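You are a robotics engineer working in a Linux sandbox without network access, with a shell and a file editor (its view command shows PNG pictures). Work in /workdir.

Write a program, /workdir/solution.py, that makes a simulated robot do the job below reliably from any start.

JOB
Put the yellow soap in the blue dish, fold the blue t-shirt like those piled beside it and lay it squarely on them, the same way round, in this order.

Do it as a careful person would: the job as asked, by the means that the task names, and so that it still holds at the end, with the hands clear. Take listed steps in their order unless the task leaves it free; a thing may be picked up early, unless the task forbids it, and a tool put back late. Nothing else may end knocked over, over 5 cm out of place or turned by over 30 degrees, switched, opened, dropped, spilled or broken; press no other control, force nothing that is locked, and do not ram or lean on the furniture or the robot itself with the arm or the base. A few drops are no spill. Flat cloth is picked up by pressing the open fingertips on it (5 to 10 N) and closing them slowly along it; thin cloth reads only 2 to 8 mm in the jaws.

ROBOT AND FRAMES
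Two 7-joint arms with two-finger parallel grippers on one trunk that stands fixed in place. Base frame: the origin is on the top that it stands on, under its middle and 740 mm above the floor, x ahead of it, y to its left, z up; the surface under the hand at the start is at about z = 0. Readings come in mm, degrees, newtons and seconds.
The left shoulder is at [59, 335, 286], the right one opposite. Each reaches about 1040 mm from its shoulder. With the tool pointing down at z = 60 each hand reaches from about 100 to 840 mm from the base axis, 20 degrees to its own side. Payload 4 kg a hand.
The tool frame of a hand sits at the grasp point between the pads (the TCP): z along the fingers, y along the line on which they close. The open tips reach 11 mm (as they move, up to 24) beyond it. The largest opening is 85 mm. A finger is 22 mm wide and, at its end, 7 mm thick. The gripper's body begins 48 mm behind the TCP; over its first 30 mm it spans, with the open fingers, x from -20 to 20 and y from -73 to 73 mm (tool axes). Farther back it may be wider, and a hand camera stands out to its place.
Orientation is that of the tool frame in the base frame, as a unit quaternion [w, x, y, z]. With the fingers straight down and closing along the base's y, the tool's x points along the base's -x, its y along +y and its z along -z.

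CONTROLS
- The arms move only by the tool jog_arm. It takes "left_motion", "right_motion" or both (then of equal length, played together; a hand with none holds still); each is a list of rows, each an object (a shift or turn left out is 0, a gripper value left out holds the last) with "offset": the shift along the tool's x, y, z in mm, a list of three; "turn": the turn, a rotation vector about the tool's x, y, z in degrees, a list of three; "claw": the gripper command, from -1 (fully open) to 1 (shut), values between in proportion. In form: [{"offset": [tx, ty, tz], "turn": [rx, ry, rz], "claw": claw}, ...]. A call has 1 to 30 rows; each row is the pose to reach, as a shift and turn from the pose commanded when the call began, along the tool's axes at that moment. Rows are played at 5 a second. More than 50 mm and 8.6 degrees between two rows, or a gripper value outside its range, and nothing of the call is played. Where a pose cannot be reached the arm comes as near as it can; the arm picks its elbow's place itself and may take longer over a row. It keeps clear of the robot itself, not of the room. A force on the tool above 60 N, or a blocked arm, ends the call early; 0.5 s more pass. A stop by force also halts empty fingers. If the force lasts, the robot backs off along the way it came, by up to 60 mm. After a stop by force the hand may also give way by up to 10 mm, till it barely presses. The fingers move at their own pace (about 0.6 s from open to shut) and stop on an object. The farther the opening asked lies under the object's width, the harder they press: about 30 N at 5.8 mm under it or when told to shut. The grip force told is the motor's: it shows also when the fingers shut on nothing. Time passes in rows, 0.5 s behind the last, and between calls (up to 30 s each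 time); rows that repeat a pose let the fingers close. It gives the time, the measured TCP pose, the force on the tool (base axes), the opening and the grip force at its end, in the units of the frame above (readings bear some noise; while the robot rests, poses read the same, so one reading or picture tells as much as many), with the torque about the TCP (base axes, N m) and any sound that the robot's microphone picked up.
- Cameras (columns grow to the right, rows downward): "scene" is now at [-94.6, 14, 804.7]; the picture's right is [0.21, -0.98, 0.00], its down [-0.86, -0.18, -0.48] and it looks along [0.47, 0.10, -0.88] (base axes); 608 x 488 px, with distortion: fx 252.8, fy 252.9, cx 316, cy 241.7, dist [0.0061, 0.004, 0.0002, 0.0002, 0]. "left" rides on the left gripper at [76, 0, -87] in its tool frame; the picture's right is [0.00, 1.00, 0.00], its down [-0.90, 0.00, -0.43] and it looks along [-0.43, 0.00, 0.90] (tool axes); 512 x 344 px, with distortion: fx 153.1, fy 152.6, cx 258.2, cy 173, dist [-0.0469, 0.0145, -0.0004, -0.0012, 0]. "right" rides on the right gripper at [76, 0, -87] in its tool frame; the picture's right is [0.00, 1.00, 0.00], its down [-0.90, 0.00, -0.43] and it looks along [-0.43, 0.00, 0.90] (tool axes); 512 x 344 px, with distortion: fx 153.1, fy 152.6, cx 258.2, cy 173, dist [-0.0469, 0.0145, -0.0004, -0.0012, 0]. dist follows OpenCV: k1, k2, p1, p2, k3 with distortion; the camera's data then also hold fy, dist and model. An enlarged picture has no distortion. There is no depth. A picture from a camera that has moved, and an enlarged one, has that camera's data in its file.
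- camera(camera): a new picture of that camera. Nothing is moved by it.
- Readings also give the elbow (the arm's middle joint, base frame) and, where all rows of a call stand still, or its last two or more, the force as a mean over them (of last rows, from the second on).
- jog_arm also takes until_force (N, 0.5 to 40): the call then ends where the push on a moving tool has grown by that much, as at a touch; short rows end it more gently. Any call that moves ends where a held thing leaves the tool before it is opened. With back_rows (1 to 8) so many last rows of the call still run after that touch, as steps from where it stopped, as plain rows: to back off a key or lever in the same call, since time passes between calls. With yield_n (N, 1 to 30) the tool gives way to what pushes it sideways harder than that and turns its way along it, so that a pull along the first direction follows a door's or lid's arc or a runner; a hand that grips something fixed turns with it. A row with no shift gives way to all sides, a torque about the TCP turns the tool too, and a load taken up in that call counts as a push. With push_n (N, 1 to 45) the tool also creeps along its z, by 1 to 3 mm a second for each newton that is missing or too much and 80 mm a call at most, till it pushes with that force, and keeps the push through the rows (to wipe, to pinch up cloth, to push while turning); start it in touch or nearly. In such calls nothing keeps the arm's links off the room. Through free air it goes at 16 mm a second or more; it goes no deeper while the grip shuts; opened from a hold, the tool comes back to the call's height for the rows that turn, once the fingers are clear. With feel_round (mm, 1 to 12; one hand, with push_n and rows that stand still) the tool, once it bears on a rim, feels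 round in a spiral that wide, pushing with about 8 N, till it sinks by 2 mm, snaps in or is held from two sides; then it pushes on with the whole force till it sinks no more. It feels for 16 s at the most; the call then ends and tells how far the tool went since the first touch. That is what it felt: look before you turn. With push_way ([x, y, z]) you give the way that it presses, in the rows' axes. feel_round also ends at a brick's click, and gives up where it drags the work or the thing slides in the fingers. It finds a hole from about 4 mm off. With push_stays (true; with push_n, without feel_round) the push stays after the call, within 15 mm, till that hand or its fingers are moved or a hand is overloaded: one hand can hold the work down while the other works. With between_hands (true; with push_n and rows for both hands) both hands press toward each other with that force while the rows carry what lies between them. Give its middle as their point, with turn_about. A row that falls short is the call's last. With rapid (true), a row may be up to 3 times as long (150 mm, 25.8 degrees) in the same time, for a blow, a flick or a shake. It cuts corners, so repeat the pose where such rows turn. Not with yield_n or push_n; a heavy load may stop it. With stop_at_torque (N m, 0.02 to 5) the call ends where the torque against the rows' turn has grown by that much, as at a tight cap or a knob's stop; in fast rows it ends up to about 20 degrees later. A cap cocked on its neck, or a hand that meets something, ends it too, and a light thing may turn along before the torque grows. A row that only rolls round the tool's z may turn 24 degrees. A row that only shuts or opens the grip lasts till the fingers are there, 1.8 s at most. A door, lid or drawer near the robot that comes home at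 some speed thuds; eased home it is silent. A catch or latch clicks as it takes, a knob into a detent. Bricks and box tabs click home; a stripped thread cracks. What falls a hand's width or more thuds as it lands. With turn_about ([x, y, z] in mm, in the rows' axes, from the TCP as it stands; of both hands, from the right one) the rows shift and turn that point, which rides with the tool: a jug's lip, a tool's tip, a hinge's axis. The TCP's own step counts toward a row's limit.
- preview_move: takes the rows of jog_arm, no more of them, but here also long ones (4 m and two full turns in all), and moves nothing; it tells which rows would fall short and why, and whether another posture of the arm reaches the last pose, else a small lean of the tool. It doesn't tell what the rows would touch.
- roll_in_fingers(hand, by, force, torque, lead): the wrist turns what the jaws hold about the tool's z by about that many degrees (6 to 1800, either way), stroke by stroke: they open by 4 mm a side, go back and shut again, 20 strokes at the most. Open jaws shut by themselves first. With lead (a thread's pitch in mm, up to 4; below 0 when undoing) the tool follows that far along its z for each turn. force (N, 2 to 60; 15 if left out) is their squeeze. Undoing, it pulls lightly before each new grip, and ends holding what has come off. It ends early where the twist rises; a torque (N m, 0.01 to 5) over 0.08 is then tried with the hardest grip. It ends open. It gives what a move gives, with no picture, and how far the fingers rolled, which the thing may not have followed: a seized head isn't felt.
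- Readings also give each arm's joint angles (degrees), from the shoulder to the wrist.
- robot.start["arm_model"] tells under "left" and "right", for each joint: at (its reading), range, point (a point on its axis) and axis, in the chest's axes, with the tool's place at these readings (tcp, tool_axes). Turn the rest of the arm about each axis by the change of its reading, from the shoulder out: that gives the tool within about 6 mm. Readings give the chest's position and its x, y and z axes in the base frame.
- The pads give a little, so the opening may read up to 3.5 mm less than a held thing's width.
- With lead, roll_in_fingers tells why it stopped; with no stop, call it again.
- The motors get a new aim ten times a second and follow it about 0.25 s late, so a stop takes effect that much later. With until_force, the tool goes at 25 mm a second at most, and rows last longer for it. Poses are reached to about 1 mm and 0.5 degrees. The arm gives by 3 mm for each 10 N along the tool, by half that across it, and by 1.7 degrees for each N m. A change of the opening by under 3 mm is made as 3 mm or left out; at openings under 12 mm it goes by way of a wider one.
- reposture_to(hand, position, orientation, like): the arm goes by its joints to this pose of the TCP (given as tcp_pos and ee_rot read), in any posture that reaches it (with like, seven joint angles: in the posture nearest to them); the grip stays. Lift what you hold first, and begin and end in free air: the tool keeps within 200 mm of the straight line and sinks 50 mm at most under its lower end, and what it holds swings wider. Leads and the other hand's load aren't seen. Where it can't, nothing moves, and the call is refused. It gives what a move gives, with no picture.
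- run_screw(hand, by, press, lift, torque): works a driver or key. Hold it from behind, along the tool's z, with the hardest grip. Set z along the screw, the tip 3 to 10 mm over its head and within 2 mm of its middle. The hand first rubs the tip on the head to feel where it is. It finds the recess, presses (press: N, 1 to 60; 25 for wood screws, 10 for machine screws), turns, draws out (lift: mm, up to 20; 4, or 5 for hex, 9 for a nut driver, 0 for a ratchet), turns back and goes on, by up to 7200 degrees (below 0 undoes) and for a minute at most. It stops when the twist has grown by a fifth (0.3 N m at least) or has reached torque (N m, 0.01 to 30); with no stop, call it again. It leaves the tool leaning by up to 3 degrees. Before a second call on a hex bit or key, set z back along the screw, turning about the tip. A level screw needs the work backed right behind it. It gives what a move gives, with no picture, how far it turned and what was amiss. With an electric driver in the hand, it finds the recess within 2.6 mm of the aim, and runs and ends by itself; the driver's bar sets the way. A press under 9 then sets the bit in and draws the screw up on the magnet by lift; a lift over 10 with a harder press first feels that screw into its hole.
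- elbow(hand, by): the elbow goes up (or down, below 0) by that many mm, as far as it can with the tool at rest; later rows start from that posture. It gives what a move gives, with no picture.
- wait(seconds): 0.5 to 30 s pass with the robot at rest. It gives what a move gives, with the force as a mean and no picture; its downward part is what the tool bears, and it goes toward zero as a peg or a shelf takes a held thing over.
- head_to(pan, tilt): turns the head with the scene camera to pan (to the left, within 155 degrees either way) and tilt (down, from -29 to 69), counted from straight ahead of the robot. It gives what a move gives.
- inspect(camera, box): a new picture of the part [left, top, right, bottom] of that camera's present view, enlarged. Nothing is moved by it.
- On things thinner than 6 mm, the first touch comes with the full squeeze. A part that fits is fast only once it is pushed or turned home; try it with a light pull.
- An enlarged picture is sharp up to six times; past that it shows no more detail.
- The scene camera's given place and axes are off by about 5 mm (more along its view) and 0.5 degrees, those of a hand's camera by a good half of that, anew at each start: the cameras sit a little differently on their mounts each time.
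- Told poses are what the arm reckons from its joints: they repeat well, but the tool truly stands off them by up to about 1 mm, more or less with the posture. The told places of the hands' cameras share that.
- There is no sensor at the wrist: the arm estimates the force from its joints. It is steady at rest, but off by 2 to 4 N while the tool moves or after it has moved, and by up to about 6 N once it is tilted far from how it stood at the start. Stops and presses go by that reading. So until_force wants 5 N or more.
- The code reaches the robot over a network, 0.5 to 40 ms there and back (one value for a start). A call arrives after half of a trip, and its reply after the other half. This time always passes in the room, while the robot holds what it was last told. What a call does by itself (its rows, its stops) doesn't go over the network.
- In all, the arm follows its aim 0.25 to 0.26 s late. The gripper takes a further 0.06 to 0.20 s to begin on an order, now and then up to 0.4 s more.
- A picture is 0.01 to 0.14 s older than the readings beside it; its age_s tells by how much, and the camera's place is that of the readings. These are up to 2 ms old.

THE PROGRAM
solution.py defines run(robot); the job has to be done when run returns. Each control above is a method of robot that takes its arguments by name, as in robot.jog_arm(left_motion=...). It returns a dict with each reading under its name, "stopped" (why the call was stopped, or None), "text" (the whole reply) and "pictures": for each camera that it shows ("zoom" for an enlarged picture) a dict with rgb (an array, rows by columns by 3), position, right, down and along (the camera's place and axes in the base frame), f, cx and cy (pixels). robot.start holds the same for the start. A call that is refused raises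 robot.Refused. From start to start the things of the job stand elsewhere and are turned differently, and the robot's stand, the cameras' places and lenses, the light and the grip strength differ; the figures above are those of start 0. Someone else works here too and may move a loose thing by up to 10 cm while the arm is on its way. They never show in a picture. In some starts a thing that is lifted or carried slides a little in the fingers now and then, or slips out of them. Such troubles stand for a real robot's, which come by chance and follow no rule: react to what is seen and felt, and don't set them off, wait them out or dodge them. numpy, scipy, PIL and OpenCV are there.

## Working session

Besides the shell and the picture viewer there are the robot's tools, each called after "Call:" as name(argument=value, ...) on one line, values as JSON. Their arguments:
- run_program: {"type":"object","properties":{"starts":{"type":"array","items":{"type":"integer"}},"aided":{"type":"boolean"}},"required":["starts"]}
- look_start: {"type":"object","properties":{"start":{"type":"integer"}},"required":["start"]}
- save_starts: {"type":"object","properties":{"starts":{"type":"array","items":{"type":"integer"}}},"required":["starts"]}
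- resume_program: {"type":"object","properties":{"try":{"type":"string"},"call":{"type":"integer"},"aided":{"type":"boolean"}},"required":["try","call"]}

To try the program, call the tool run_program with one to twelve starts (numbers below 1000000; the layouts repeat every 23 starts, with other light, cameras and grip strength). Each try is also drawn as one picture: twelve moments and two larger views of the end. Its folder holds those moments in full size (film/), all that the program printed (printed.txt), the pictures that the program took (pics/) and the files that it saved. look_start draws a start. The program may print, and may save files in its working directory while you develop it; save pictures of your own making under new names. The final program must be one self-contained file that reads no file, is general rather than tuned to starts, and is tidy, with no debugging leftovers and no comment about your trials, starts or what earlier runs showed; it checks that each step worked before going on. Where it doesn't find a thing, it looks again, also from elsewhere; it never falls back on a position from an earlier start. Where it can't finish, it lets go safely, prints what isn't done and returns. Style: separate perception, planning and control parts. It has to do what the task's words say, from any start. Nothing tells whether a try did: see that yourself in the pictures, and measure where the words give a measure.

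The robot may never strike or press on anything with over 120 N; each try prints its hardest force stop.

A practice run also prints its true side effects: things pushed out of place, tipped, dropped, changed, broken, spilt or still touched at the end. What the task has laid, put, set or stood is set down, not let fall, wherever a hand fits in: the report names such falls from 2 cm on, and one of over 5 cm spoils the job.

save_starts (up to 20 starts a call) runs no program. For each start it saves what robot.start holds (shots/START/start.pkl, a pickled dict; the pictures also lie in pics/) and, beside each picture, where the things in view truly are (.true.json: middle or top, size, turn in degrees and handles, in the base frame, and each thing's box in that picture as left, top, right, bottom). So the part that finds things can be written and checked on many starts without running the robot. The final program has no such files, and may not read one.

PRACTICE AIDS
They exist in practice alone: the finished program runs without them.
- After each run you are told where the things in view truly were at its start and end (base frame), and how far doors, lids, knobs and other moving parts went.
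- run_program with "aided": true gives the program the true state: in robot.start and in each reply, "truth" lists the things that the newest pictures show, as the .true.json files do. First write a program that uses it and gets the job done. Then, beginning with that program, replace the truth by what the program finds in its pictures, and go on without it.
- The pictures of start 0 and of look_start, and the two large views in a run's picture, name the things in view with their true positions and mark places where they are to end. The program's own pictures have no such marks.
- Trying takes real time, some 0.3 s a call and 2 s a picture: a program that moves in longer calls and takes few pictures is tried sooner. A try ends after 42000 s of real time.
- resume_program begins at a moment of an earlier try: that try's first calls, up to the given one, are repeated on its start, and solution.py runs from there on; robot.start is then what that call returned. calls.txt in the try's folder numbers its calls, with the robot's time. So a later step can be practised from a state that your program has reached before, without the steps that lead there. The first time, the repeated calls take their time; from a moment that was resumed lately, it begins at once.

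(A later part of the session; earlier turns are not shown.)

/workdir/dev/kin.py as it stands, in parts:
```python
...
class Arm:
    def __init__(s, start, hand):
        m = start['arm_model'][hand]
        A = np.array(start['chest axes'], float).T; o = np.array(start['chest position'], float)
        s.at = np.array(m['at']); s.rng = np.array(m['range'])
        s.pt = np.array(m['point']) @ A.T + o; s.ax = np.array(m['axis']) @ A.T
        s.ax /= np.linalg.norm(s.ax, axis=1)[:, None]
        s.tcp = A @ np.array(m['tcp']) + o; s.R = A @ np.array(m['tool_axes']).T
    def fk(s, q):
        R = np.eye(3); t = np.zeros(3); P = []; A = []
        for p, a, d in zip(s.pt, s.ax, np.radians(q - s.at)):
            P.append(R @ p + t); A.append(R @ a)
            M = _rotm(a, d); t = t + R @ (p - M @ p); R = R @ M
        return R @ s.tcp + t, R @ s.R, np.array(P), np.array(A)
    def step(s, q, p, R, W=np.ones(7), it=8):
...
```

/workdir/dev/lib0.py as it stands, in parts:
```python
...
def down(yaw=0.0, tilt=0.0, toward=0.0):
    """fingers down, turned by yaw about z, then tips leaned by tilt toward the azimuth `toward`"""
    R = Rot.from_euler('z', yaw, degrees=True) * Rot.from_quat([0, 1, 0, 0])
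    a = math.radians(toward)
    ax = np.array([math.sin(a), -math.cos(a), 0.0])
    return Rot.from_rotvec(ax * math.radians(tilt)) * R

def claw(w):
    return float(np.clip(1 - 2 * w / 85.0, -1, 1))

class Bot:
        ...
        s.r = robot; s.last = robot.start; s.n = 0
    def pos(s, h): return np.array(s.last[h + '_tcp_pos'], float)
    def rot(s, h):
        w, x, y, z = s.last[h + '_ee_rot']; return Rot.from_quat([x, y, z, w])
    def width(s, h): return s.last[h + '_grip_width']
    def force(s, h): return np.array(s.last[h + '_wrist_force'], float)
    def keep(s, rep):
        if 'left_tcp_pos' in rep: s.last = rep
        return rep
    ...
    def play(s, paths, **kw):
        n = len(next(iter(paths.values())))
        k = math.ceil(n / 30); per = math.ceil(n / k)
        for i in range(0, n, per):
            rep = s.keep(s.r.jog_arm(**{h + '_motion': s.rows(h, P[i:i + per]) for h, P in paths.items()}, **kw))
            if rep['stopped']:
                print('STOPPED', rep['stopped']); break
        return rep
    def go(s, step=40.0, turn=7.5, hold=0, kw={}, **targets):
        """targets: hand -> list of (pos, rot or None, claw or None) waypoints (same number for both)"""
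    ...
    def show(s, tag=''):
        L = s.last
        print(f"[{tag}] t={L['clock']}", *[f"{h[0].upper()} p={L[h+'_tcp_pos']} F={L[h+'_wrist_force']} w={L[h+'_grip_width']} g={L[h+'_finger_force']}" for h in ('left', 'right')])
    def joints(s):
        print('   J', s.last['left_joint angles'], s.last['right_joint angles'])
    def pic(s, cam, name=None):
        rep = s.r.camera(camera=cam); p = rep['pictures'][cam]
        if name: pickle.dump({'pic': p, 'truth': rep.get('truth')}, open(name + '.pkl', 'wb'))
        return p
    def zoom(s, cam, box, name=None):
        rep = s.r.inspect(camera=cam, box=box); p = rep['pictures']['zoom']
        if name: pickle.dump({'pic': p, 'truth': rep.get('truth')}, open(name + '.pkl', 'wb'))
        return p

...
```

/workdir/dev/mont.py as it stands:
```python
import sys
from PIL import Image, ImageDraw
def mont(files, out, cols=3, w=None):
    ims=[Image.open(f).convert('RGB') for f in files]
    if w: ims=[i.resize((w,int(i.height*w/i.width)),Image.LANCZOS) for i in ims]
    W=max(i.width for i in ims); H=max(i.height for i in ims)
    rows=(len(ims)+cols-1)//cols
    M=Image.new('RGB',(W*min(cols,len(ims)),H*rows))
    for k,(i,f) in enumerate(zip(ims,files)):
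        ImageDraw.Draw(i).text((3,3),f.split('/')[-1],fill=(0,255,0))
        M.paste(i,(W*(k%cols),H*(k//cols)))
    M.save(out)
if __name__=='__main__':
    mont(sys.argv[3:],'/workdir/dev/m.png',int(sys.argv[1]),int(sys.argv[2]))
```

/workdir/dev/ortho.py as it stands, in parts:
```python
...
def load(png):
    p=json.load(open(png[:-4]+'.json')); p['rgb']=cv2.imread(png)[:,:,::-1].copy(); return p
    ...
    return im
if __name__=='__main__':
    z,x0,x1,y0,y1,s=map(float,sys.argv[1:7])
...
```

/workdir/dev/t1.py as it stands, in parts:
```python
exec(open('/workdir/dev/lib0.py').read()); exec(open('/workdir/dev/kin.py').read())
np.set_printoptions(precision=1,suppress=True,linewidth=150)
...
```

```bash
cd /workdir; cat >> dev/kin.py <<'EOF'
    def posture(s, p, R, swivel):
        """joint angles for the pose with the elbow swung outward from straight up by `swivel` degrees"""
        sg = s.ax[0][2] * -1.0
        S = s.pt[0] * [1, 1, 0] + [0, 0, s.pt[1][2]]
        a, b, c = 420.8, 314.3, 309.6
        d = p - R[:, 2] * c - S; L = np.linalg.norm(d); d = d / L; L = min(max(L, 200), a + b - 1)
        up = np.array([0, 0, 1.0]) - d * d[2]; up /= np.linalg.norm(up)
        out = np.cross(up, d) * sg; t = math.radians(swivel)
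        k = (a * a - b * b + L * L) / (2 * L)
        u = (d * k + (up * math.cos(t) + out * math.sin(t)) * math.sqrt(a * a - k * k)) / a
        f = (d * L - u * a) / b
        y = np.cross(u, f); y /= np.linalg.norm(y)
        def zyz(M, m=1):
            return np.array([math.atan2(m*M[1, 2], m*M[0, 2]), m*math.acos(np.clip(M[2, 2], -1, 1)), math.atan2(m*M[2, 1], -m*M[2, 0])])
        q1, q2, q3 = zyz(np.c_[np.cross(y, u), y, u], 1 if u @ d * 0 + u[:2] @ d[:2] > -0.25 else -1)
        M = np.c_[np.cross(y, f), y, f].T @ R @ np.diag([-1.0, -1, 1])
        q5, q6, q7 = zyz(M)
        if abs(q5) > 2.0: q5, q6, q7 = zyz(M, -1)
        q = np.degrees([-sg * q1, q2, sg * q3, math.acos(np.clip(u @ f, -1, 1)), sg * q5, q6, sg * q7])
        return s.step(q, p, R)
    def balls(s, q):
        x, X, P, _ = s.fk(q)
        t = np.linspace(0, 1, 9)[:, None]
        pts = np.vstack([P[1] * [1, 1, 0] + t[::2] * [0, 0, P[1][2]], P[1] + t[1:] * (P[3] - P[1]), P[3] + t[1:-1] * (P[5] - P[3]),
                         P[5] + t[::2] * (x - X[:, 2] * 110 - P[5]), x + np.array([[0, 25, -65], [0, -25, -65], [76, 0, -95], [55, 0, -155], [0, 0, 0]]) @ X.T])
        return pts
RADII = np.array([50.] * 5 + [46] * 8 + [42] * 7 + [44] * 5 + [40, 40, 32, 36, 22])
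FLIP = Rot.from_euler('z', 180, degrees=True)

def plan(arms, paths, now=None, flips=(0, 1), swivels=(-30, -10, 10, 30, 50)):
    """paths: hand -> list of (p, Rot); gives hand -> (flip, first joint angles), and the least room in mm"""
    cands = {}
    for h, path in paths.items():
        A = arms[h]; C = []
        for flip in (flips[h] if isinstance(flips, dict) else flips):
            P = [(np.array(p, float), (R * FLIP if flip else R).as_matrix()) for p, R in path]
            for sw in swivels:
                q, e = A.posture(*P[0], sw); Q = []; room = 1e9
                for p, R in P:
                    q, e = A.step(q, p, R); Q.append(q)
                    lim = np.minimum(q - A.rng[:, 0], A.rng[:, 1] - q)
                    room = min(room, (lim * [2, 3, 2, 8, 2, 3, 2]).min(), 1e9 if e < 3e-3 else -100)
                    if room < -40: break
                if room < -40: continue
                B = np.array([A.balls(q) for q in Q])
                pole = np.hypot(B[..., 0] + 30, B[..., 1]) - RADII - 40
                own = np.linalg.norm(B[:, :5, None] - B[:, None, 20:], axis=-1) - RADII[:5, None] - RADII[20:]
                room = min(room, pole.min(), own.min(), (B[:, 5:25, 2] - RADII[5:25]).min())
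                C.append((room, flip, sw, Q, B))
        cands[h] = C
    hs = list(paths); best = None
    for a in cands[hs[0]]:
        for b in (cands[hs[1]] if len(hs) > 1 else [None]):
            room = a[0]; pen = abs(a[2] - 10) * .1
            if b is not None:
                gap = (np.linalg.norm(a[4][:, :, None] - b[4][:, None], axis=-1) - RADII[:, None] - RADII).min()
                room = min(room, b[0], gap); pen += abs(b[2] - 10) * .1
            if now: pen += sum(np.abs(c[3][0] - now[h]).max() * .05 for h, c in zip(hs, (a, b)))
            score = min(room, 60) - pen
            if best is None or score > best[0]: best = (score, room, dict(zip(hs, (a, b))))
    if best is None: return None, -999
    return {h: (c[1], c[3][0], c[2], c[3]) for h, c in best[2].items()}, best[1]

def quat(R):
    x, y, z, w = R.as_quat(); return [float(w), float(x), float(y), float(z)]
def tips(w):
    """how far the finger tips reach beyond the TCP at this opening"""
    return 24.3 - 13.3 * (w / 85.0) ** 2.2
EOF
cat > dev/fold0.py <<'EOF'

T0 = time.time()
class Frame:
    def __init__(s, o, yaw):
        s.o = np.array([o[0], o[1], 0.0]); s.yaw = yaw; s.R = Rot.from_euler('z', yaw, degrees=True)
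    def __call__(s, u, v, z=0.0): return s.o + s.R.apply([u, v, z])
def truth(rep, name): return [t for t in rep['truth'] if t['name'] == name][0]
def shirt_frame(rep):
    t = truth(rep, 'blue t-shirt'); c = np.array(t['own_corners']); n = np.array(t['neck']); d = (c[0] + c[1]) / 2 - n
    return Frame(n, math.degrees(math.atan2(d[1], d[0])))
def tag(b, t):
    b.show(f'{t} real={time.time()-T0:.0f}')
    x = [l for l in b.last['text'].split('\n') if 'reach' in l or 'short' in l]
    if x: print('   !!', x)
def settle_to(b, robot, arms, paths, **kw):
    t = time.process_time()
    P, room = plan(arms, paths, {h: np.array(b.last[h + '_joint angles']) for h in paths}, **kw)
    print('plan room', round(room), {h: (v[0], v[2], np.round(v[1]).tolist()) for h, v in P.items()}, round(time.process_time() - t, 2))
    todo = list(paths)
    for k in range(4):
        if not todo: break
        h = todo.pop(0); p, R = paths[h][0]; R = R * FLIP if P[h][0] else R
        try:
            b.keep(robot.reposture_to(hand=h, position=[float(v) for v in p], orientation=quat(R), like=[float(v) for v in P[h][1]]))
            tag(b, 'reposture ' + h); b.joints()
        except robot.Refused as e:
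            print('refused', h, e); todo.append(h)
    return {h: (FLIP if P[h][0] else Rot.identity()) for h in paths}

def at_tip(tip, R, w):
    return np.array(tip, float) - R.apply([0, 0, tips(w)])

def edge_pinch(b, hands, w0, shift, push=7):
    """shift: hand -> vector that the TCP moves while the fingers close"""
    ws = [w0, w0] + list(np.linspace(w0, 13, max(2, int((w0 - 13) / 6) + 1)))[1:] + [0, 0]
    paths = {h: [(b.pos(h) + np.array(shift[h]) * (1 - w / w0), b.rot(h), claw(w)) for w in ws] for h in hands}
    return b.play(paths, push_n=push)

def side_fold(b, robot, arms, F, sg, V, drag):
    """sg=+1: left side"""
    near, cross = ('left', 'right') if sg > 0 else ('right', 'left')
    w0, inset = V['w0'], V['inset']      # inset: inner finger's distance from the edge
    half = V.get('half', 105)
    out = {near: F.R.apply([0, sg, 0]), cross: F.R.apply([0.45, sg * .893, 0])}
    edge = {near: F(483 - V.get('hem_in', 20), sg * 182), cross: F(96 + .893 * V.get('sl_in', 30), sg * (277 - .45 * V.get('sl_in', 30)))}
    vdir = F.R.apply([0, sg, 0]); toward = F.yaw + sg * 90
    yaw = {near: F.yaw, cross: F.yaw - sg * 26.7}
    first, path, shift = {}, {}, {}
    for h in (near, cross):
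        inner = edge[h] - out[h] * inset
        mid = inner + out[h] * w0 / 2
        R0 = down(yaw[h], V.get('tilt0', 0), toward + 180)
        shift[h] = -out[h] * w0 / 2 * V.get('fix', 1)
        g = mid + shift[h]
        r = (inner - F.o) @ vdir - half
        first[h] = [(at_tip(mid + [0, 0, 70], R0, w0), R0), (at_tip(mid + [0, 0, 5 + w0 / 2 * math.sin(math.radians(V.get('tilt0', 0)))], R0, w0), R0)]
        way = [(g + [0, 0, 10], R0), (g + drag + [0, 0, 10], R0)]
        base = inner + drag - vdir * r
        for t in np.linspace(0, 1, 7)[1:]:
            a = t * math.pi
            k = 1 / (abs(math.cos(a)) ** V['norm'] + abs(math.sin(a)) ** V['norm']) ** (1 / V['norm'])
            R = down(yaw[h] + (F.yaw + sg * 26.7 * (h == cross) * V.get('mirror', 1) - yaw[h]) * t, V['tilt'][h == cross] * t - V.get('tilt0', 0) * (1 - t), toward)
            way.append((base + vdir * r * k * math.cos(a) + [0, 0, 8 + r * k * math.sin(a) * V.get('high', .9)], R))
        path[h] = [(at_tip(p, R, 0), R) for p, R in way]
    fl = settle_to(b, robot, arms, {h: first[h] + path[h] for h in (near, cross)})
    b.go(**{h: [(first[h][1][0], first[h][1][1] * fl[h], claw(w0))] for h in fl}, step=25); tag(b, 'down')
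    edge_pinch(b, list(fl), w0, shift); tag(b, 'pinched')
    for h in fl: b.zoom(h, [196, 130, 320, 230]) if V.get('pics') else None
    b.go(**{h: [(p, R * fl[h], 1) for p, R in path[h][:5]] for h in fl}, step=30); tag(b, 'top')
    b.zoom('scene', BOX(robot))
    b.go(**{h: [(p, R * fl[h], 1) for p, R in path[h][5:]] for h in fl}, step=30); tag(b, 'landed'); b.joints()
    wipe = V.get('wipe', 0); wo = 40
    P = {h: b.pos(h) for h in fl}
    b.go(**{h: [(P[h] - vdir * 10, None, claw(20)), (P[h] - vdir * 20, None, claw(wo)), (P[h] - vdir * (20 + wipe), None, claw(wo)), (P[h] - vdir * (25 + wipe) + [0, 0, 80], None, claw(wo))] for h in fl}, step=25); tag(b, 'released')
    return Frame(F.o + drag, F.yaw)

def BOX(robot, c=(320, 0, 0), half=330):
    p = robot.start['pictures']['scene'] if 'scene' in robot.start['pictures'] else None
    if p is None: return [240, 170, 440, 330]
    d = np.array(c) - p['position']; z = d @ p['along']; x = p['cx'] + p['f'] * (d @ p['right']) / z; y = p['cy'] + p['f'] * (d @ p['down']) / z
    r = half * p['f'] / z
    return [int(x - r), int(y - r * .8), int(x + r), int(y + r * .9)]
def park(b):
    b.go(left=([330, 420, 200], None, -1), right=([330, -420, 200], None, -1), step=50); tag(b, 'parked')
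def which(robot):
    """practice only: the index of this start among the saved ones"""
    for s in range(20):
        if np.allclose(pickle.load(open(f'/workdir/shots/{s}/start.pkl', 'rb'))['left_tcp_pos'], robot.start['left_tcp_pos'], atol=1): return s
EOF
cat > dev/e4.py <<'EOF'

def run(robot):
    b = Bot(robot); arms = {h: Arm(robot.start, h) for h in ('left', 'right')}
    s = which(robot); print('start', s, time.strftime('%H:%M:%S'))
    V = {0: dict(w0=28, inset=36, norm=1.3, tilt=(0, 0), wipe=0),
         1: dict(w0=28, inset=36, norm=1.3, tilt=(45, 15), wipe=25),
         2: dict(w0=40, inset=28, norm=1.3, tilt=(45, 15), wipe=25, tilt0=6),
         3: dict(w0=40, inset=28, norm=1.3, tilt=(0, 0), wipe=25, fix=0)}[s]
    V['pics'] = 1
    F = shirt_frame(robot.start)
    F = side_fold(b, robot, arms, F, -1, V, np.array([0, -70, 0.]))
    park(b)
    rep = robot.inspect(camera='scene', box=BOX(robot)); print(truth(rep, 'blue t-shirt'))
    for k in range(3):
        b.keep(robot.wait(seconds=1)); tag(b, 'wait')
EOF
cat > dev/fake.py <<'EOF'
"""a stand-in robot without cloth, to check plans and code before a slow try"""
import sys, pickle, json, importlib.util, numpy as np
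from scipy.spatial.transform import Rotation as Rot
exec(open('/workdir/dev/lib0.py').read()); exec(open('/workdir/dev/kin.py').read())
class Fake:
    class Refused(Exception): pass
    def __init__(s, n):
        s.start = pickle.load(open(f'/workdir/shots/{n}/start.pkl', 'rb'))
        T = {}
        for c in ['scene', 'left', 'right']:
            for t in json.load(open(f'/workdir/shots/{n}/pics/000_{c}.true.json'))['things']: T[t['name']] = t
        s.start['truth'] = list(T.values())
        s.A = {h: Arm(s.start, h) for h in ('left', 'right')}; s.q = {h: s.A[h].at.copy() for h in s.A}; s.w = {h: 85. for h in s.A}; s.t = 0; s.note = ''
    def rep(s):
        d = dict(s.start); d['clock'] = round(s.t, 1); d['text'] = s.note; s.note = ''; d['stopped'] = None
        for h, A in s.A.items():
            x, X, _, _ = A.fk(s.q[h]); d[h + '_tcp_pos'] = np.round(x, 1).tolist(); d[h + '_ee_rot'] = quat(Rot.from_matrix(X)); d[h + '_joint angles'] = np.round(s.q[h], 1).tolist(); d[h + '_grip_width'] = round(max(s.w[h], 3.6), 1)
        d['pictures'] = dict(d['pictures'], zoom=d['pictures']['scene'])
        return d
    def jog_arm(s, left_motion=None, right_motion=None, **kw):
        M = {h: m for h, m in (('left', left_motion), ('right', right_motion)) if m}
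        X0 = {h: s.A[h].fk(s.q[h])[:2] for h in M}; n = len(next(iter(M.values()))); assert n <= 30 and all(len(m) == n for m in M.values())
        prev = {h: (np.zeros(3), Rot.identity()) for h in M}; gap = 1e9; lim = 1e9
        for i in range(n):
            for h, m in M.items():
                o = np.array(m[i]['offset']); r = Rot.from_rotvec(m[i]['turn'], degrees=True); k = 3 if kw.get('rapid') else 1
                assert np.linalg.norm(o - prev[h][0]) <= 50 * k and np.degrees((prev[h][1].inv() * r).magnitude()) <= 8.6 * k, (h, i, o, prev[h][0])
                prev[h] = (o, r)
                s.q[h], e = s.A[h].step(s.q[h], X0[h][0] + X0[h][1] @ o, X0[h][1] @ r.as_matrix())
                if e > 3e-3: s.note += f'short {h} row {i}; '
                lim = min(lim, np.minimum(s.q[h] - s.A[h].rng[:, 0], s.A[h].rng[:, 1] - s.q[h]).min())
                if 'claw' in m[i]: assert -1 <= m[i]['claw'] <= 1; s.w[h] = (1 - m[i]['claw']) * 42.5
            B = [s.A[h].balls(s.q[h]) for h in s.A]
            gap = min(gap, (np.linalg.norm(B[0][:, None] - B[1], axis=-1) - RADII[:, None] - RADII).min())
        if gap < 15 or lim < 3: s.note += f'short: gap {gap:.0f} limit {lim:.0f}'
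        s.t += n * .2 + .5
        return s.rep()
    def reposture_to(s, hand, position, orientation, like):
        w, x, y, z = orientation
        s.q[hand], _ = s.A[hand].step(np.array(like), np.array(position), Rot.from_quat([x, y, z, w]).as_matrix()); s.t += 2; return s.rep()
    def __getattr__(s, k): return lambda **kw: s.rep()
if __name__ == '__main__':
    for n in sys.argv[1:]:
        spec = importlib.util.spec_from_file_location('sol', '/workdir/solution.py'); m = importlib.util.module_from_spec(spec); spec.loader.exec_module(m)
        m.run(Fake(int(n)))
EOF
cat dev/lib0.py dev/kin.py dev/fold0.py dev/e4.py > solution.py; cd dev; python3 fake.py 1 2 | cut -c1-200 | grep -v wait
```

```text
start 1 10:01:08
plan room 26 {'right': (0, 50, [-1.0, 60.0, -60.0, 79.0, 53.0, 71.0, 120.0]), 'left': (1, 10, [65.0, 44.0, -14.0, 85.0, 12.0, 53.0, -114.0])} 0.18
[reposture right real=0] t=2 L p=[428.6, 457.6, 244.6] F=[0.0, 0.0, 0.0] w=85.0 g=0.0 R p=[551.0, -73.5, 93.1] F=[0.0, 0.0, 0.0] w=85.0 g=0.0
   J [9.6, 16.4, 37.2, 102.2, -10.9, 65.0, -148.9] [-0.8, 60.2, -60.4, 78.9, 52.9, 71.1, 120.3]
[reposture left real=0] t=4 L p=[207.5, -181.4, 93.1] F=[0.0, 0.0, 0.0] w=85.0 g=0.0 R p=[551.0, -73.5, 93.1] F=[0.0, 0.0, 0.0] w=85.0 g=0.0
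   J [65.5, 43.7, -14.3, 85.0, 12.3, 52.9, -114.1] [-0.8, 60.2, -60.4, 78.9, 52.9, 71.1, 120.3]
[down real=0] t=5.1 L p=[207.6, -181.5, 28.2] F=[0.0, 0.0, 0.0] w=28.0 g=0.0 R p=[551.0, -73.5, 28.2] F=[0.0, 0.0, 0.0] w=28.0 g=0.0
[pinched real=0] t=6.8 L p=[200.4, -169.4, 28.2] F=[0.0, 0.0, 0.0] w=3.6 g=0.0 R p=[549.9, -59.6, 28.2] F=[0.0, 0.0, 0.0] w=3.6 g=0.0
[top real=0] t=9.5 L p=[191.4, -110.2, 145.8] F=[0.0, 0.0, 0.0] w=3.6 g=0.0 R p=[546.6, -79.3, 67.3] F=[0.0, 0.0, 0.0] w=3.6 g=0.0
[landed real=0] t=11.4 L p=[182.4, 19.0, 31.5] F=[0.0, 0.0, 0.0] w=3.6 g=0.0 R p=[543.1, -30.6, 25.2] F=[0.0, 0.0, 0.0] w=3.6 g=0.0
   J [62.5, 32.0, -0.5, 141.4, 38.1, -9.1, -78.6] [39.0, 81.9, -36.8, 35.5, 63.3, 108.1, 122.8]
[released real=0] t=13.5 L p=[179.0, 68.9, 111.5] F=[0.0, 0.0, 0.0] w=40.0 g=0.0 R p=[539.6, 19.2, 105.2] F=[0.0, 0.0, 0.0] w=40.0 g=0.0
   !! ['short: gap 77 limit -5']
[parked real=0] t=16.0 L p=[330.0, 420.0, 200.0] F=[0.0, 0.0, 0.0] w=85.0 g=0.0 R p=[330.0, -420.0, 200.0] F=[0.0, 0.0, 0.0] w=85.0 g=0.0
   !! ['short: gap 118 limit -1']
{'name': 'blue t-shirt', 'centre': [301.0, 69.0, 2.0], 'corners': [[155.0, 334.0, 3.0], [193.0, -213.0, 3.0], [573.0, -94.0, 3.0], [547.0, 269.0, 2.0]], 'top_z': 7.0, 'own_corners': [[547.0, 269.0, 2.
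start 2 10:01:08
plan room -1 {'right': (0, 50, [-7.0, 59.0, -61.0, 83.0, 50.0, 64.0, 124.0]), 'left': (1, 10, [67.0, 49.0, -13.0, 74.0, 12.0, 65.0, -113.0])} 0.2
[reposture right real=0] t=2 L p=[410.7, 604.6, 312.8] F=[0.0, 0.0, 0.0] w=85.0 g=0.0 R p=[552.1, -89.7, 91.6] F=[0.0, 0.0, 0.0] w=85.0 g=0.1
   J [-22.5, 19.3, 22.5, 83.0, -7.4, 79.1, -134.8] [-7.2, 59.4, -61.3, 83.3, 50.1, 64.4, 124.1]
[reposture left real=0] t=4 L p=[214.8, -195.7, 91.6] F=[0.0, 0.0, 0.0] w=85.0 g=0.0 R p=[552.1, -89.7, 91.6] F=[0.0, 0.0, 0.0] w=85.0 g=0.1
   J [67.4, 49.1, -13.1, 73.6, 12.0, 64.6, -113.0] [-7.2, 59.4, -61.3, 83.3, 50.1, 64.4, 124.1]
[down real=0] t=5.1 L p=[214.9, -195.8, 28.8] F=[0.0, 0.0, 0.0] w=40.0 g=0.0 R p=[552.1, -89.8, 28.8] F=[0.0, 0.0, 0.0] w=40.0 g=0.1
[pinched real=0] t=7.2 L p=[204.7, -178.5, 28.8] F=[0.0, 0.0, 0.0] w=3.6 g=0.0 R p=[550.7, -69.8, 28.8] F=[0.0, 0.0, 0.0] w=3.6 g=0.1
[top real=0] t=10.1 L p=[195.0, -111.2, 152.4] F=[0.0, 0.0, 0.0] w=3.6 g=0.0 R p=[546.6, -80.6, 75.0] F=[0.0, 0.0, 0.0] w=3.6 g=0.1
   !! ['short: gap -1 limit 33']
[landed real=0] t=12.2 L p=[185.6, 26.3, 31.4] F=[0.0, 0.0, 0.0] w=3.6 g=0.0 R p=[542.6, -22.6, 25.2] F=[0.0, 0.0, 0.0] w=3.6 g=0.1
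   !! ['short: gap 124 limit 3']
   J [60.9, 31.9, -0.9, 142.3, 36.0, -9.7, -75.1] [40.6, 82.5, -34.7, 32.6, 61.7, 108.5, 124.3]
[released real=0] t=14.3 L p=[182.1, 76.2, 111.4] F=[0.0, 0.0, 0.0] w=40.0 g=0.0 R p=[535.2, 25.1, 106.6] F=[0.0, 0.0, 0.0] w=40.0 g=0.1
   !! ['short right row 3; short right row 4; short right row 5; short right row 6; short right row 7; short: gap 66 limit -6']
[parked real=0] t=16.8 L p=[330.0, 420.0, 200.0] F=[0.0, 0.0, 0.0] w=85.0 g=0.0 R p=[330.0, -420.1, 200.0] F=[0.0, 0.0, 0.0] w=85.0 g=0.1
   !! ['short: gap 113 limit -1']
{'name': 'blue t-shirt', 'centre': [301.0, 69.0, 2.0], 'corners': [[155.0, 334.0, 3.0], [193.0, -213.0, 3.0], [573.0, -94.0, 3.0], [547.0, 269.0, 2.0]], 'top_z': 7.0, 'own_corners': [[547.0, 269.0, 2.
```

```bash
cd /workdir; sed -i 's/tilt=(45, 15)/tilt=(35, 0)/g; s/\[0, -70, 0.\]/[0, -50, 0.]/' dev/e4.py; cat dev/lib0.py dev/kin.py dev/fold0.py dev/e4.py > solution.py; cd dev; python3 fake.py 0 1 2 3 | cut -c1-200 | grep -E 'plan|!!'
```

```text
plan room 39 {'right': (0, 50, [-1.0, 60.0, -60.0, 79.0, 53.0, 71.0, 120.0]), 'left': (1, 10, [65.0, 44.0, -14.0, 85.0, 12.0, 53.0, -114.0])} 0.19
plan room 39 {'right': (0, 50, [-1.0, 60.0, -60.0, 79.0, 53.0, 71.0, 120.0]), 'left': (1, 10, [65.0, 44.0, -14.0, 85.0, 12.0, 53.0, -114.0])} 0.17
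plan room 12 {'right': (0, 50, [-7.0, 59.0, -61.0, 83.0, 50.0, 64.0, 124.0]), 'left': (1, 10, [67.0, 49.0, -13.0, 74.0, 12.0, 65.0, -113.0])} 0.18
   !! ['short: gap 12 limit 36']
   !! ['short: gap 112 limit 3']
plan room 25 {'right': (0, 50, [-3.0, 60.0, -61.0, 80.0, 53.0, 71.0, 121.0]), 'left': (1, 10, [66.0, 45.0, -14.0, 82.0, 12.0, 54.0, -113.0])} 0.18
```

Call:
run_program(starts=[0,1,2,3], aided=true)

```text
start 0: the program ran to its end; ended at 25 s after 15 calls; force stops 0; side effects: none; picture: runs/006_start0/film.png
truly, at the start (base frame, mm): yellow soap middle [492.0, 411.0, 15.0], turned 65.0 degrees; stain soap dish top [495.0, 570.0, 4.0], turned 90.0 degrees; blue t-shirt middle [301.0, 69.0, 2.0], its own corners (two of the hem, then the upper outer ends) [[547.0, 269.0, 2.0], [573.0, -94.0, 3.0], [193.0, -213.0, 3.0], [155.0, 334.0, 3.0]], the middle of its top edge [78.0, 54.0, 2.0], 100% lying open; blue dish middle [495.0, 570.0, 11.0], turned 90.0 degrees; folded red t-shirt middle [199.0, 526.0, 31.0], turned 95.0 degrees; folded white t-shirt middle [197.0, 531.0, 10.0], turned 92.0 degrees
truly, at the end (base frame, mm): yellow soap middle [492.0, 411.0, 15.0], turned 65.0 degrees; stain soap dish top [495.0, 570.0, 4.0], turned 90.0 degrees; blue t-shirt middle [299.0, 58.0, 4.0], its own corners (two of the hem, then the upper outer ends) [[548.0, 225.0, 2.0], [560.0, -2.0, 25.0], [155.0, 35.0, 13.0], [156.0, 292.0, 2.0]], the middle of its top edge [79.0, 12.0, 2.0], 80% lying open; folded red t-shirt middle [199.0, 526.0, 31.0], turned 95.0 degrees; folded white t-shirt middle [197.0, 531.0, 10.0], turned 92.0 degrees; blue dish middle [495.0, 570.0, 11.0], turned 90.0 degrees
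start 0 10:01:53
plan room 39 {'right': (0, 50, [-1.0, 60.0, -60.0, 79.0, 53.0, 71.0, 120.0]), 'left': (1, 10, [65.0, 44.0, -14.0, 85.0, 12.0, 53.0, -114.0])} 0.18
[reposture right real=10] t=3.6 L p=[516.1, 562.7, 268.7] F=[0.1, 0.0, 0.0] w=85.3 g=0.0 R p=[550.6, -73.3, 93.0] F=[-1.9, 2.2, 2.1] w=85.3 g=0.0
   J [-5.7, 32.1, 37.4, 75.2, -19.2, 79.0, -137.5] [0.0, 59.5, -58.7, 78.6, 51.5, 70.6, 121.3]
[reposture left real=20] t=7.7 L p=[207.6, -182.0, 92.4] F=[0.9, 0.6, 0.1] w=85.3 g=0.0 R p=[550.7, -73.7, 93.1] F=[-1.7, 1.8, 2.1] w=85.3 g=0.0
   J [66.3, 43.5, -12.6, 85.1, 10.7, 52.5, -112.6] [0.0, 59.5, -58.6, 78.6, 51.5, 70.6, 121.3]
[down real=28] t=8.8 L p=[207.2, -181.2, 28.6] F=[1.1, 1.3, 0.2] w=28.1 g=0.0 R p=[551.3, -72.6, 27.6] F=[-1.2, 2.1, 3.5] w=28.8 g=0.3
[pinched real=86] t=10.6 L p=[201.5, -170.5, 26.7] F=[1.2, -0.4, 5.3] w=3.6 g=29.9 R p=[551.0, -59.5, 26.9] F=[-0.8, -0.5, 5.2] w=3.6 g=30.2
[top real=248] t=13.2 L p=[190.8, -91.2, 141.8] F=[1.0, -0.2, -0.8] w=3.2 g=29.9 R p=[546.2, -67.6, 67.2] F=[-1.6, -0.8, 0.5] w=3.6 g=30.3
[landed real=359] t=15.1 L p=[183.4, 32.5, 33.4] F=[1.7, 0.4, 1.1] w=3.2 g=29.9 R p=[545.1, -28.2, 32.6] F=[-1.7, 0.1, 4.6] w=3.6 g=30.2
   J [53.8, 34.0, -18.1, 129.1, 29.4, 20.8, -73.9] [6.5, 64.9, -54.6, 77.1, 54.6, 65.3, 116.5]
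[released real=453] t=17.0 L p=[181.2, 57.1, 112.9] F=[1.1, 0.7, -1.7] w=40.0 g=0.1 R p=[543.2, -2.9, 112.2] F=[-0.8, -1.8, 0.2] w=40.0 g=0.1
[parked real=468] t=20.5 L p=[329.7, 420.4, 199.7] F=[1.0, 0.1, -0.8] w=85.0 g=0.0 R p=[330.8, -419.7, 200.4] F=[-1.4, 2.6, 0.9] w=85.3 g=0.2
{'name': 'blue t-shirt', 'centre': [299.0, 58.0, 4.0], 'corners': [[156.0, 292.0, 2.0], [92.0, -82.0, 5.0], [566.0, -58.0, 13.0], [548.0, 225.0, 2.0]], 'top_z': 26.0, 'own_corners': [[548.0, 225.0, 2.0], [560.0, -2.0, 25.0], [155.0, 35.0, 13.0], [156.0, 292.0, 2.0]], 'lies_open': 0.8, 'neck': [79.0, 12.0, 2.0]}
[wait real=473] t=22.0 L p=[329.7, 420.4, 199.7] F=[1.0, 0.1, -0.8] w=85.0 g=0.0 R p=[330.8, -419.8, 200.3] F=[-1.5, 2.5, 0.9] w=85.3 g=0.0
[wait real=477] t=23.5 L p=[329.7, 420.4, 199.7] F=[1.0, 0.2, -0.8] w=85.0 g=0.1 R p=[330.8, -419.8, 200.3] F=[-1.4, 2.5, 0.9] w=85.3 g=0.0
[wait real=480] t=25.0 L p=[329.7, 420.4, 199.7] F=[1.0, 0.1, -0.8] w=85.0 g=0.0 R p=[330.8, -419.8, 200.3] F=[-1.5, 2.4, 0.9] w=85.3 g=0.1

start 1: the program ran to its end; ended at 26 s after 15 calls; force stops 0; side effects: none; picture: runs/006_start1/film.png
truly, at the start (base frame, mm): yellow soap middle [456.0, 457.0, 15.0], turned 105.0 degrees; stain soap dish top [495.0, 570.0, 4.0], turned 90.0 degrees; blue t-shirt middle [301.0, 69.0, 2.0], its own corners (two of the hem, then the upper outer ends) [[547.0, 269.0, 2.0], [573.0, -94.0, 3.0], [193.0, -213.0, 3.0], [155.0, 334.0, 3.0]], the middle of its top edge [78.0, 54.0, 2.0], 100% lying open; blue dish middle [495.0, 570.0, 11.0], turned 90.0 degrees; folded red t-shirt middle [231.0, 545.0, 31.0], turned 98.0 degrees; folded white t-shirt middle [228.0, 548.0, 10.0], turned 96.0 degrees
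truly, at the end (base frame, mm): yellow soap middle [456.0, 457.0, 15.0], turned 105.0 degrees; stain soap dish top [495.0, 570.0, 4.0], turned 90.0 degrees; blue t-shirt middle [298.0, 68.0, 5.0], its own corners (two of the hem, then the upper outer ends) [[539.0, 237.0, 2.0], [559.0, 31.0, 26.0], [159.0, 49.0, 17.0], [156.0, 294.0, 1.0]], the middle of its top edge [80.0, 13.0, 2.0], 76% lying open; folded red t-shirt middle [231.0, 545.0, 31.0], turned 98.0 degrees; folded white t-shirt middle [228.0, 548.0, 10.0], turned 96.0 degrees; blue dish middle [495.0, 570.0, 11.0], turned 90.0 degrees
start 1 10:01:55
plan room 39 {'right': (0, 50, [-1.0, 60.0, -60.0, 79.0, 53.0, 71.0, 120.0]), 'left': (1, 10, [65.0, 44.0, -14.0, 85.0, 12.0, 53.0, -114.0])} 0.16
[reposture right real=6] t=3.5 L p=[429.0, 457.3, 244.5] F=[-0.1, 0.0, 0.0] w=85.2 g=0.0 R p=[551.2, -73.7, 92.4] F=[0.6, 1.0, 0.3] w=85.2 g=0.0
   J [9.6, 16.4, 37.2, 102.2, -10.9, 65.0, -148.9] [-0.3, 59.6, -58.8, 78.7, 51.4, 70.3, 121.3]
[reposture left real=12] t=6.8 L p=[206.6, -181.8, 93.0] F=[0.3, -1.0, -0.3] w=85.2 g=0.0 R p=[551.1, -73.5, 92.7] F=[0.5, 0.5, 0.7] w=85.2 g=0.0
   J [65.4, 43.7, -14.4, 85.0, 12.3, 52.8, -114.0] [-0.3, 59.5, -58.8, 78.7, 51.3, 70.3, 121.3]
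[down real=27] t=8.4 L p=[208.5, -181.6, 28.4] F=[0.6, 0.3, -0.7] w=27.6 g=0.1 R p=[550.6, -73.9, 28.6] F=[-0.4, -0.2, 2.7] w=27.6 g=0.0
[pinched real=96] t=10.6 L p=[202.3, -170.9, 25.6] F=[1.6, -2.7, 4.3] w=2.0 g=39.7 R p=[550.9, -59.9, 26.4] F=[1.1, -3.0, 7.3] w=3.6 g=33.4
[top real=252] t=13.2 L p=[190.0, -91.8, 143.0] F=[-1.0, 2.1, -2.0] w=2.0 g=39.7 R p=[545.8, -60.9, 64.9] F=[-0.3, -1.8, 2.1] w=3.6 g=33.4
[landed real=333] t=15.0 L p=[183.4, 32.9, 32.0] F=[1.7, -2.0, 0.5] w=1.6 g=39.5 R p=[543.5, -13.8, 28.2] F=[-1.7, -3.5, 3.2] w=3.6 g=33.1
   J [52.1, 34.5, -20.2, 129.4, 33.4, 20.7, -77.7] [35.3, 76.5, -38.3, 43.1, 58.2, 99.9, 119.8]
[released real=428] t=17.1 L p=[180.4, 82.1, 111.4] F=[0.8, -0.4, -2.0] w=39.6 g=0.0 R p=[539.5, 35.7, 107.8] F=[-1.0, -2.2, 2.4] w=40.4 g=0.1
[parked real=456] t=21.0 L p=[330.9, 419.2, 200.2] F=[0.6, -0.4, 0.3] w=85.2 g=0.1 R p=[330.4, -419.8, 200.2] F=[-0.8, -0.7, 2.4] w=85.2 g=0.1
{'name': 'blue t-shirt', 'centre': [298.0, 68.0, 5.0], 'corners': [[156.0, 294.0, 1.0], [97.0, -82.0, 5.0], [568.0, -9.0, 11.0], [539.0, 237.0, 2.0]], 'top_z': 28.0, 'own_corners': [[539.0, 237.0, 2.0], [559.0, 31.0, 26.0], [159.0, 49.0, 17.0], [156.0, 294.0, 1.0]], 'lies_open': 0.76, 'neck': [80.0, 13.0, 2.0]}
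[wait real=462] t=22.6 L p=[330.9, 419.1, 200.2] F=[0.6, -0.4, 0.2] w=85.2 g=0.1 R p=[330.4, -419.7, 200.2] F=[-0.8, -0.8, 2.3] w=85.2 g=0.0
[wait real=466] t=24.1 L p=[330.9, 419.1, 200.2] F=[0.6, -0.4, 0.3] w=85.2 g=0.1 R p=[330.4, -419.7, 200.2] F=[-0.9, -0.8, 2.3] w=85.2 g=0.1
[wait real=469] t=25.6 L p=[330.9, 419.1, 200.2] F=[0.6, -0.3, 0.3] w=85.2 g=0.0 R p=[330.4, -419.7, 200.1] F=[-0.8, -0.8, 2.4] w=85.2 g=0.0

start 2: the program ran to its end; ended at 27 s after 15 calls; force stops 0; side effects: none; picture: runs/006_start2/film.png
truly, at the start (base frame, mm): yellow soap middle [479.0, 376.0, 15.0], turned 100.0 degrees; stain soap dish top [495.0, 570.0, 4.0], turned 90.0 degrees; blue t-shirt middle [301.0, 69.0, 2.0], its own corners (two of the hem, then the upper outer ends) [[547.0, 269.0, 2.0], [573.0, -94.0, 3.0], [193.0, -213.0, 3.0], [155.0, 334.0, 3.0]], the middle of its top edge [78.0, 54.0, 2.0], 100% lying open; blue dish middle [495.0, 570.0, 11.0], turned 90.0 degrees; folded red t-shirt middle [266.0, 541.0, 31.0], turned 76.0 degrees; folded white t-shirt middle [270.0, 552.0, 10.0], turned 73.0 degrees
truly, at the end (base frame, mm): yellow soap middle [479.0, 376.0, 15.0], turned 100.0 degrees; stain soap dish top [495.0, 570.0, 4.0], turned 90.0 degrees; blue t-shirt middle [300.0, 76.0, 5.0], its own corners (two of the hem, then the upper outer ends) [[546.0, 236.0, 2.0], [554.0, 30.0, 11.0], [180.0, 85.0, 17.0], [165.0, 304.0, 2.0]], the middle of its top edge [80.0, 28.0, 2.0], 75% lying open; folded red t-shirt middle [266.0, 541.0, 31.0], turned 76.0 degrees; folded white t-shirt middle [270.0, 552.0, 10.0], turned 73.0 degrees; blue dish middle [495.0, 570.0, 11.0], turned 90.0 degrees
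start 2 10:01:52
plan room 12 {'right': (0, 50, [-7.0, 59.0, -61.0, 83.0, 50.0, 64.0, 124.0]), 'left': (1, 10, [67.0, 49.0, -13.0, 74.0, 12.0, 65.0, -113.0])} 0.18
[reposture right real=9] t=3.6 L p=[410.6, 604.6, 312.7] F=[-0.2, 0.2, -0.1] w=85.3 g=0.1 R p=[552.2, -89.9, 91.2] F=[-1.9, 0.5, 1.6] w=85.3 g=0.1
   J [-22.5, 19.3, 22.5, 83.0, -7.4, 79.1, -134.8] [-6.8, 58.9, -60.1, 83.1, 49.0, 64.0, 125.0]
[reposture left real=21] t=8.3 L p=[214.6, -195.6, 91.0] F=[0.4, 0.3, -2.1] w=85.3 g=0.0 R p=[552.2, -89.9, 91.5] F=[-2.0, 0.1, 1.3] w=85.3 g=0.2
   J [68.6, 48.8, -10.9, 73.9, 10.5, 64.0, -111.8] [-6.8, 58.8, -60.0, 83.1, 49.0, 63.9, 125.0]
[down real=28] t=9.4 L p=[214.7, -196.2, 29.6] F=[0.7, -2.4, -1.0] w=40.3 g=0.0 R p=[552.1, -89.1, 28.5] F=[-1.1, 0.4, 2.2] w=39.7 g=0.1
[pinched real=83] t=11.5 L p=[205.5, -179.7, 26.1] F=[0.7, -2.9, 7.7] w=2.0 g=32.0 R p=[551.8, -68.9, 25.6] F=[-1.3, -3.8, 5.9] w=2.3 g=11.1
[top real=184] t=14.3 L p=[194.1, -92.6, 148.6] F=[0.3, -1.6, -1.3] w=2.0 g=31.8 R p=[546.0, -62.4, 72.7] F=[-1.8, -2.3, -0.4] w=2.3 g=11.2
[landed real=246] t=16.5 L p=[186.4, 39.1, 31.9] F=[0.5, -1.9, 0.1] w=2.0 g=31.5 R p=[543.0, -6.1, 27.3] F=[-1.9, -3.2, 2.4] w=2.3 g=10.3
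   J [53.8, 33.7, -16.6, 130.3, 28.8, 19.2, -72.7] [36.7, 77.1, -36.5, 40.5, 56.5, 100.3, 121.3]
[released real=289] t=18.6 L p=[182.3, 89.2, 112.2] F=[1.1, -2.0, -0.9] w=40.0 g=0.0 R p=[538.7, 44.5, 107.9] F=[-2.9, -2.2, 0.8] w=40.3 g=0.1
[parked real=302] t=22.5 L p=[330.6, 420.7, 200.6] F=[0.2, -1.2, 0.3] w=85.3 g=0.0 R p=[331.0, -419.7, 201.1] F=[-1.2, -2.6, -0.2] w=85.3 g=0.0
{'name': 'blue t-shirt', 'centre': [300.0, 76.0, 5.0], 'corners': [[165.0, 304.0, 2.0], [101.0, -75.0, 7.0], [560.0, -22.0, 13.0], [546.0, 236.0, 2.0]], 'top_z': 25.0, 'own_corners': [[546.0, 236.0, 2.0], [554.0, 30.0, 11.0], [180.0, 85.0, 17.0], [165.0, 304.0, 2.0]], 'lies_open': 0.75, 'neck': [80.0, 28.0, 2.0]}
[wait real=308] t=24.1 L p=[330.6, 420.6, 200.5] F=[0.1, -1.2, 0.4] w=85.3 g=0.0 R p=[331.0, -419.9, 201.1] F=[-1.6, -2.6, -0.3] w=85.3 g=0.1
[wait real=311] t=25.6 L p=[330.6, 420.6, 200.5] F=[0.2, -1.0, 0.3] w=85.3 g=0.1 R p=[331.0, -419.9, 201.1] F=[-1.6, -2.6, -0.3] w=85.3 g=0.1
[wait real=315] t=27.1 L p=[330.6, 420.6, 200.6] F=[0.2, -1.2, 0.2] w=85.3 g=0.0 R p=[331.0, -419.9, 201.1] F=[-1.7, -2.5, -0.2] w=85.3 g=0.1

start 3: the program ran to its end; ended at 37 s after 15 calls; force stops 0; side effects: none; picture: runs/006_start3/film.png
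truly, at the start (base frame, mm): yellow soap middle [528.0, 432.0, 15.0], turned 123.0 degrees; stain soap dish top [495.0, 570.0, 4.0], turned 90.0 degrees; blue t-shirt middle [301.0, 69.0, 2.0], its own corners (two of the hem, then the upper outer ends) [[547.0, 269.0, 2.0], [573.0, -94.0, 3.0], [193.0, -213.0, 3.0], [155.0, 334.0, 3.0]], the middle of its top edge [78.0, 54.0, 2.0], 100% lying open; blue dish middle [495.0, 570.0, 11.0], turned 90.0 degrees; folded red t-shirt middle [265.0, 534.0, 31.0], turned 68.0 degrees; folded white t-shirt middle [269.0, 538.0, 10.0], turned 66.0 degrees
truly, at the end (base frame, mm): yellow soap middle [528.0, 432.0, 15.0], turned 123.0 degrees; stain soap dish top [495.0, 570.0, 4.0], turned 90.0 degrees; blue t-shirt middle [305.0, 46.0, 4.0], its own corners (two of the hem, then the upper outer ends) [[557.0, 206.0, 2.0], [562.0, 8.0, 16.0], [173.0, 76.0, 12.0], [165.0, 276.0, 2.0]], the middle of its top edge [85.0, -2.0, 2.0], 78% lying open; folded red t-shirt middle [265.0, 534.0, 31.0], turned 68.0 degrees; folded white t-shirt middle [269.0, 538.0, 10.0], turned 66.0 degrees; blue dish middle [495.0, 570.0, 11.0], turned 90.0 degrees
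start 3 10:01:52
plan room 25 {'right': (0, 50, [-3.0, 60.0, -61.0, 80.0, 53.0, 71.0, 121.0]), 'left': (1, 10, [66.0, 45.0, -14.0, 82.0, 12.0, 54.0, -113.0])} 0.17
[reposture right real=7] t=3.5 L p=[428.9, 618.0, 279.0] F=[-0.1, 0.1, 0.0] w=85.2 g=0.1 R p=[552.1, -87.5, 91.8] F=[0.9, 2.8, 0.5] w=85.2 g=0.0
   J [-22.0, 23.8, 24.5, 83.1, -10.0, 75.3, -132.8] [-2.0, 59.3, -59.1, 80.0, 51.7, 69.9, 121.8]
[reposture left real=15] t=8.2 L p=[214.2, -193.6, 91.7] F=[0.7, 0.5, 0.7] w=85.2 g=0.0 R p=[552.1, -87.5, 91.8] F=[0.9, 2.7, 0.5] w=85.2 g=0.0
   J [66.8, 44.9, -12.0, 82.1, 10.7, 54.1, -112.4] [-2.0, 59.2, -59.0, 80.0, 51.7, 69.9, 121.9]
[down real=30] t=9.8 L p=[214.9, -193.2, 26.9] F=[1.3, 0.6, 0.7] w=39.6 g=0.0 R p=[551.7, -87.1, 26.6] F=[1.9, 2.1, 1.8] w=40.4 g=0.2
[pinched real=426] t=22.5 L p=[214.7, -194.0, 26.3] F=[0.8, 0.5, 7.9] w=4.8 g=8.3 R p=[552.4, -86.1, 26.1] F=[-0.4, 1.4, 7.1] w=4.8 g=6.7
[top real=509] t=25.2 L p=[195.6, -92.1, 149.6] F=[0.7, 0.1, 0.5] w=4.4 g=6.6 R p=[546.8, -69.3, 73.2] F=[2.4, 0.1, 0.1] w=4.8 g=5.5
[landed real=553] t=27.4 L p=[185.4, 38.9, 33.2] F=[-0.1, -0.3, 3.8] w=4.4 g=8.1 R p=[543.4, -20.2, 31.8] F=[0.8, 1.5, 3.3] w=4.8 g=6.1
   J [52.8, 33.7, -17.9, 130.0, 29.0, 20.0, -72.6] [7.7, 65.2, -54.3, 76.3, 54.5, 65.6, 115.8]
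[released real=599] t=29.5 L p=[180.8, 89.3, 112.2] F=[-0.1, 0.1, -0.9] w=40.8 g=0.1 R p=[540.0, 30.1, 112.2] F=[1.2, 0.2, 1.4] w=40.0 g=0.2
[parked real=608] t=32.4 L p=[329.2, 420.7, 200.9] F=[-0.1, -0.5, 0.9] w=84.8 g=0.1 R p=[331.7, -421.1, 198.3] F=[1.4, 1.3, 1.6] w=84.8 g=0.0
{'name': 'blue t-shirt', 'centre': [305.0, 46.0, 4.0], 'corners': [[165.0, 276.0, 2.0], [98.0, -97.0, 6.0], [569.0, -68.0, 13.0], [557.0, 206.0, 2.0]], 'top_z': 20.0, 'own_corners': [[557.0, 206.0, 2.0], [562.0, 8.0, 16.0], [173.0, 76.0, 12.0], [165.0, 276.0, 2.0]], 'lies_open': 0.78, 'neck': [85.0, -2.0, 2.0]}
[wait real=612] t=33.9 L p=[329.0, 420.3, 200.9] F=[0.0, -0.6, 0.8] w=84.8 g=0.0 R p=[331.7, -421.0, 198.3] F=[1.4, 1.7, 1.5] w=84.8 g=0.1
[wait real=614] t=35.4 L p=[329.0, 420.3, 200.9] F=[-0.1, -0.6, 0.9] w=84.8 g=0.0 R p=[331.7, -421.0, 198.3] F=[1.4, 1.7, 1.6] w=84.8 g=0.0
[wait real=618] t=36.9 L p=[329.0, 420.3, 200.9] F=[-0.1, -0.3, 0.7] w=84.8 g=0.1 R p=[331.7, -421.0, 198.3] F=[1.4, 1.6, 1.6] w=84.8 g=0.0
```

```bash
cd /workdir
ls runs/006_start0/pics/*.png; python3 dev/mont.py 4 450 $(for s in 0 1 2 3; do ls runs/006_start$s/pics/*zoom.png; done)
```

```text
runs/006_start0/pics/000_left.png
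runs/006_start0/pics/000_right.png
runs/006_start0/pics/000_scene.png
runs/006_start0/pics/006_zoom.png
runs/006_start0/pics/007_zoom.png
runs/006_start0/pics/010_zoom.png
runs/006_start0/pics/015_zoom.png
```

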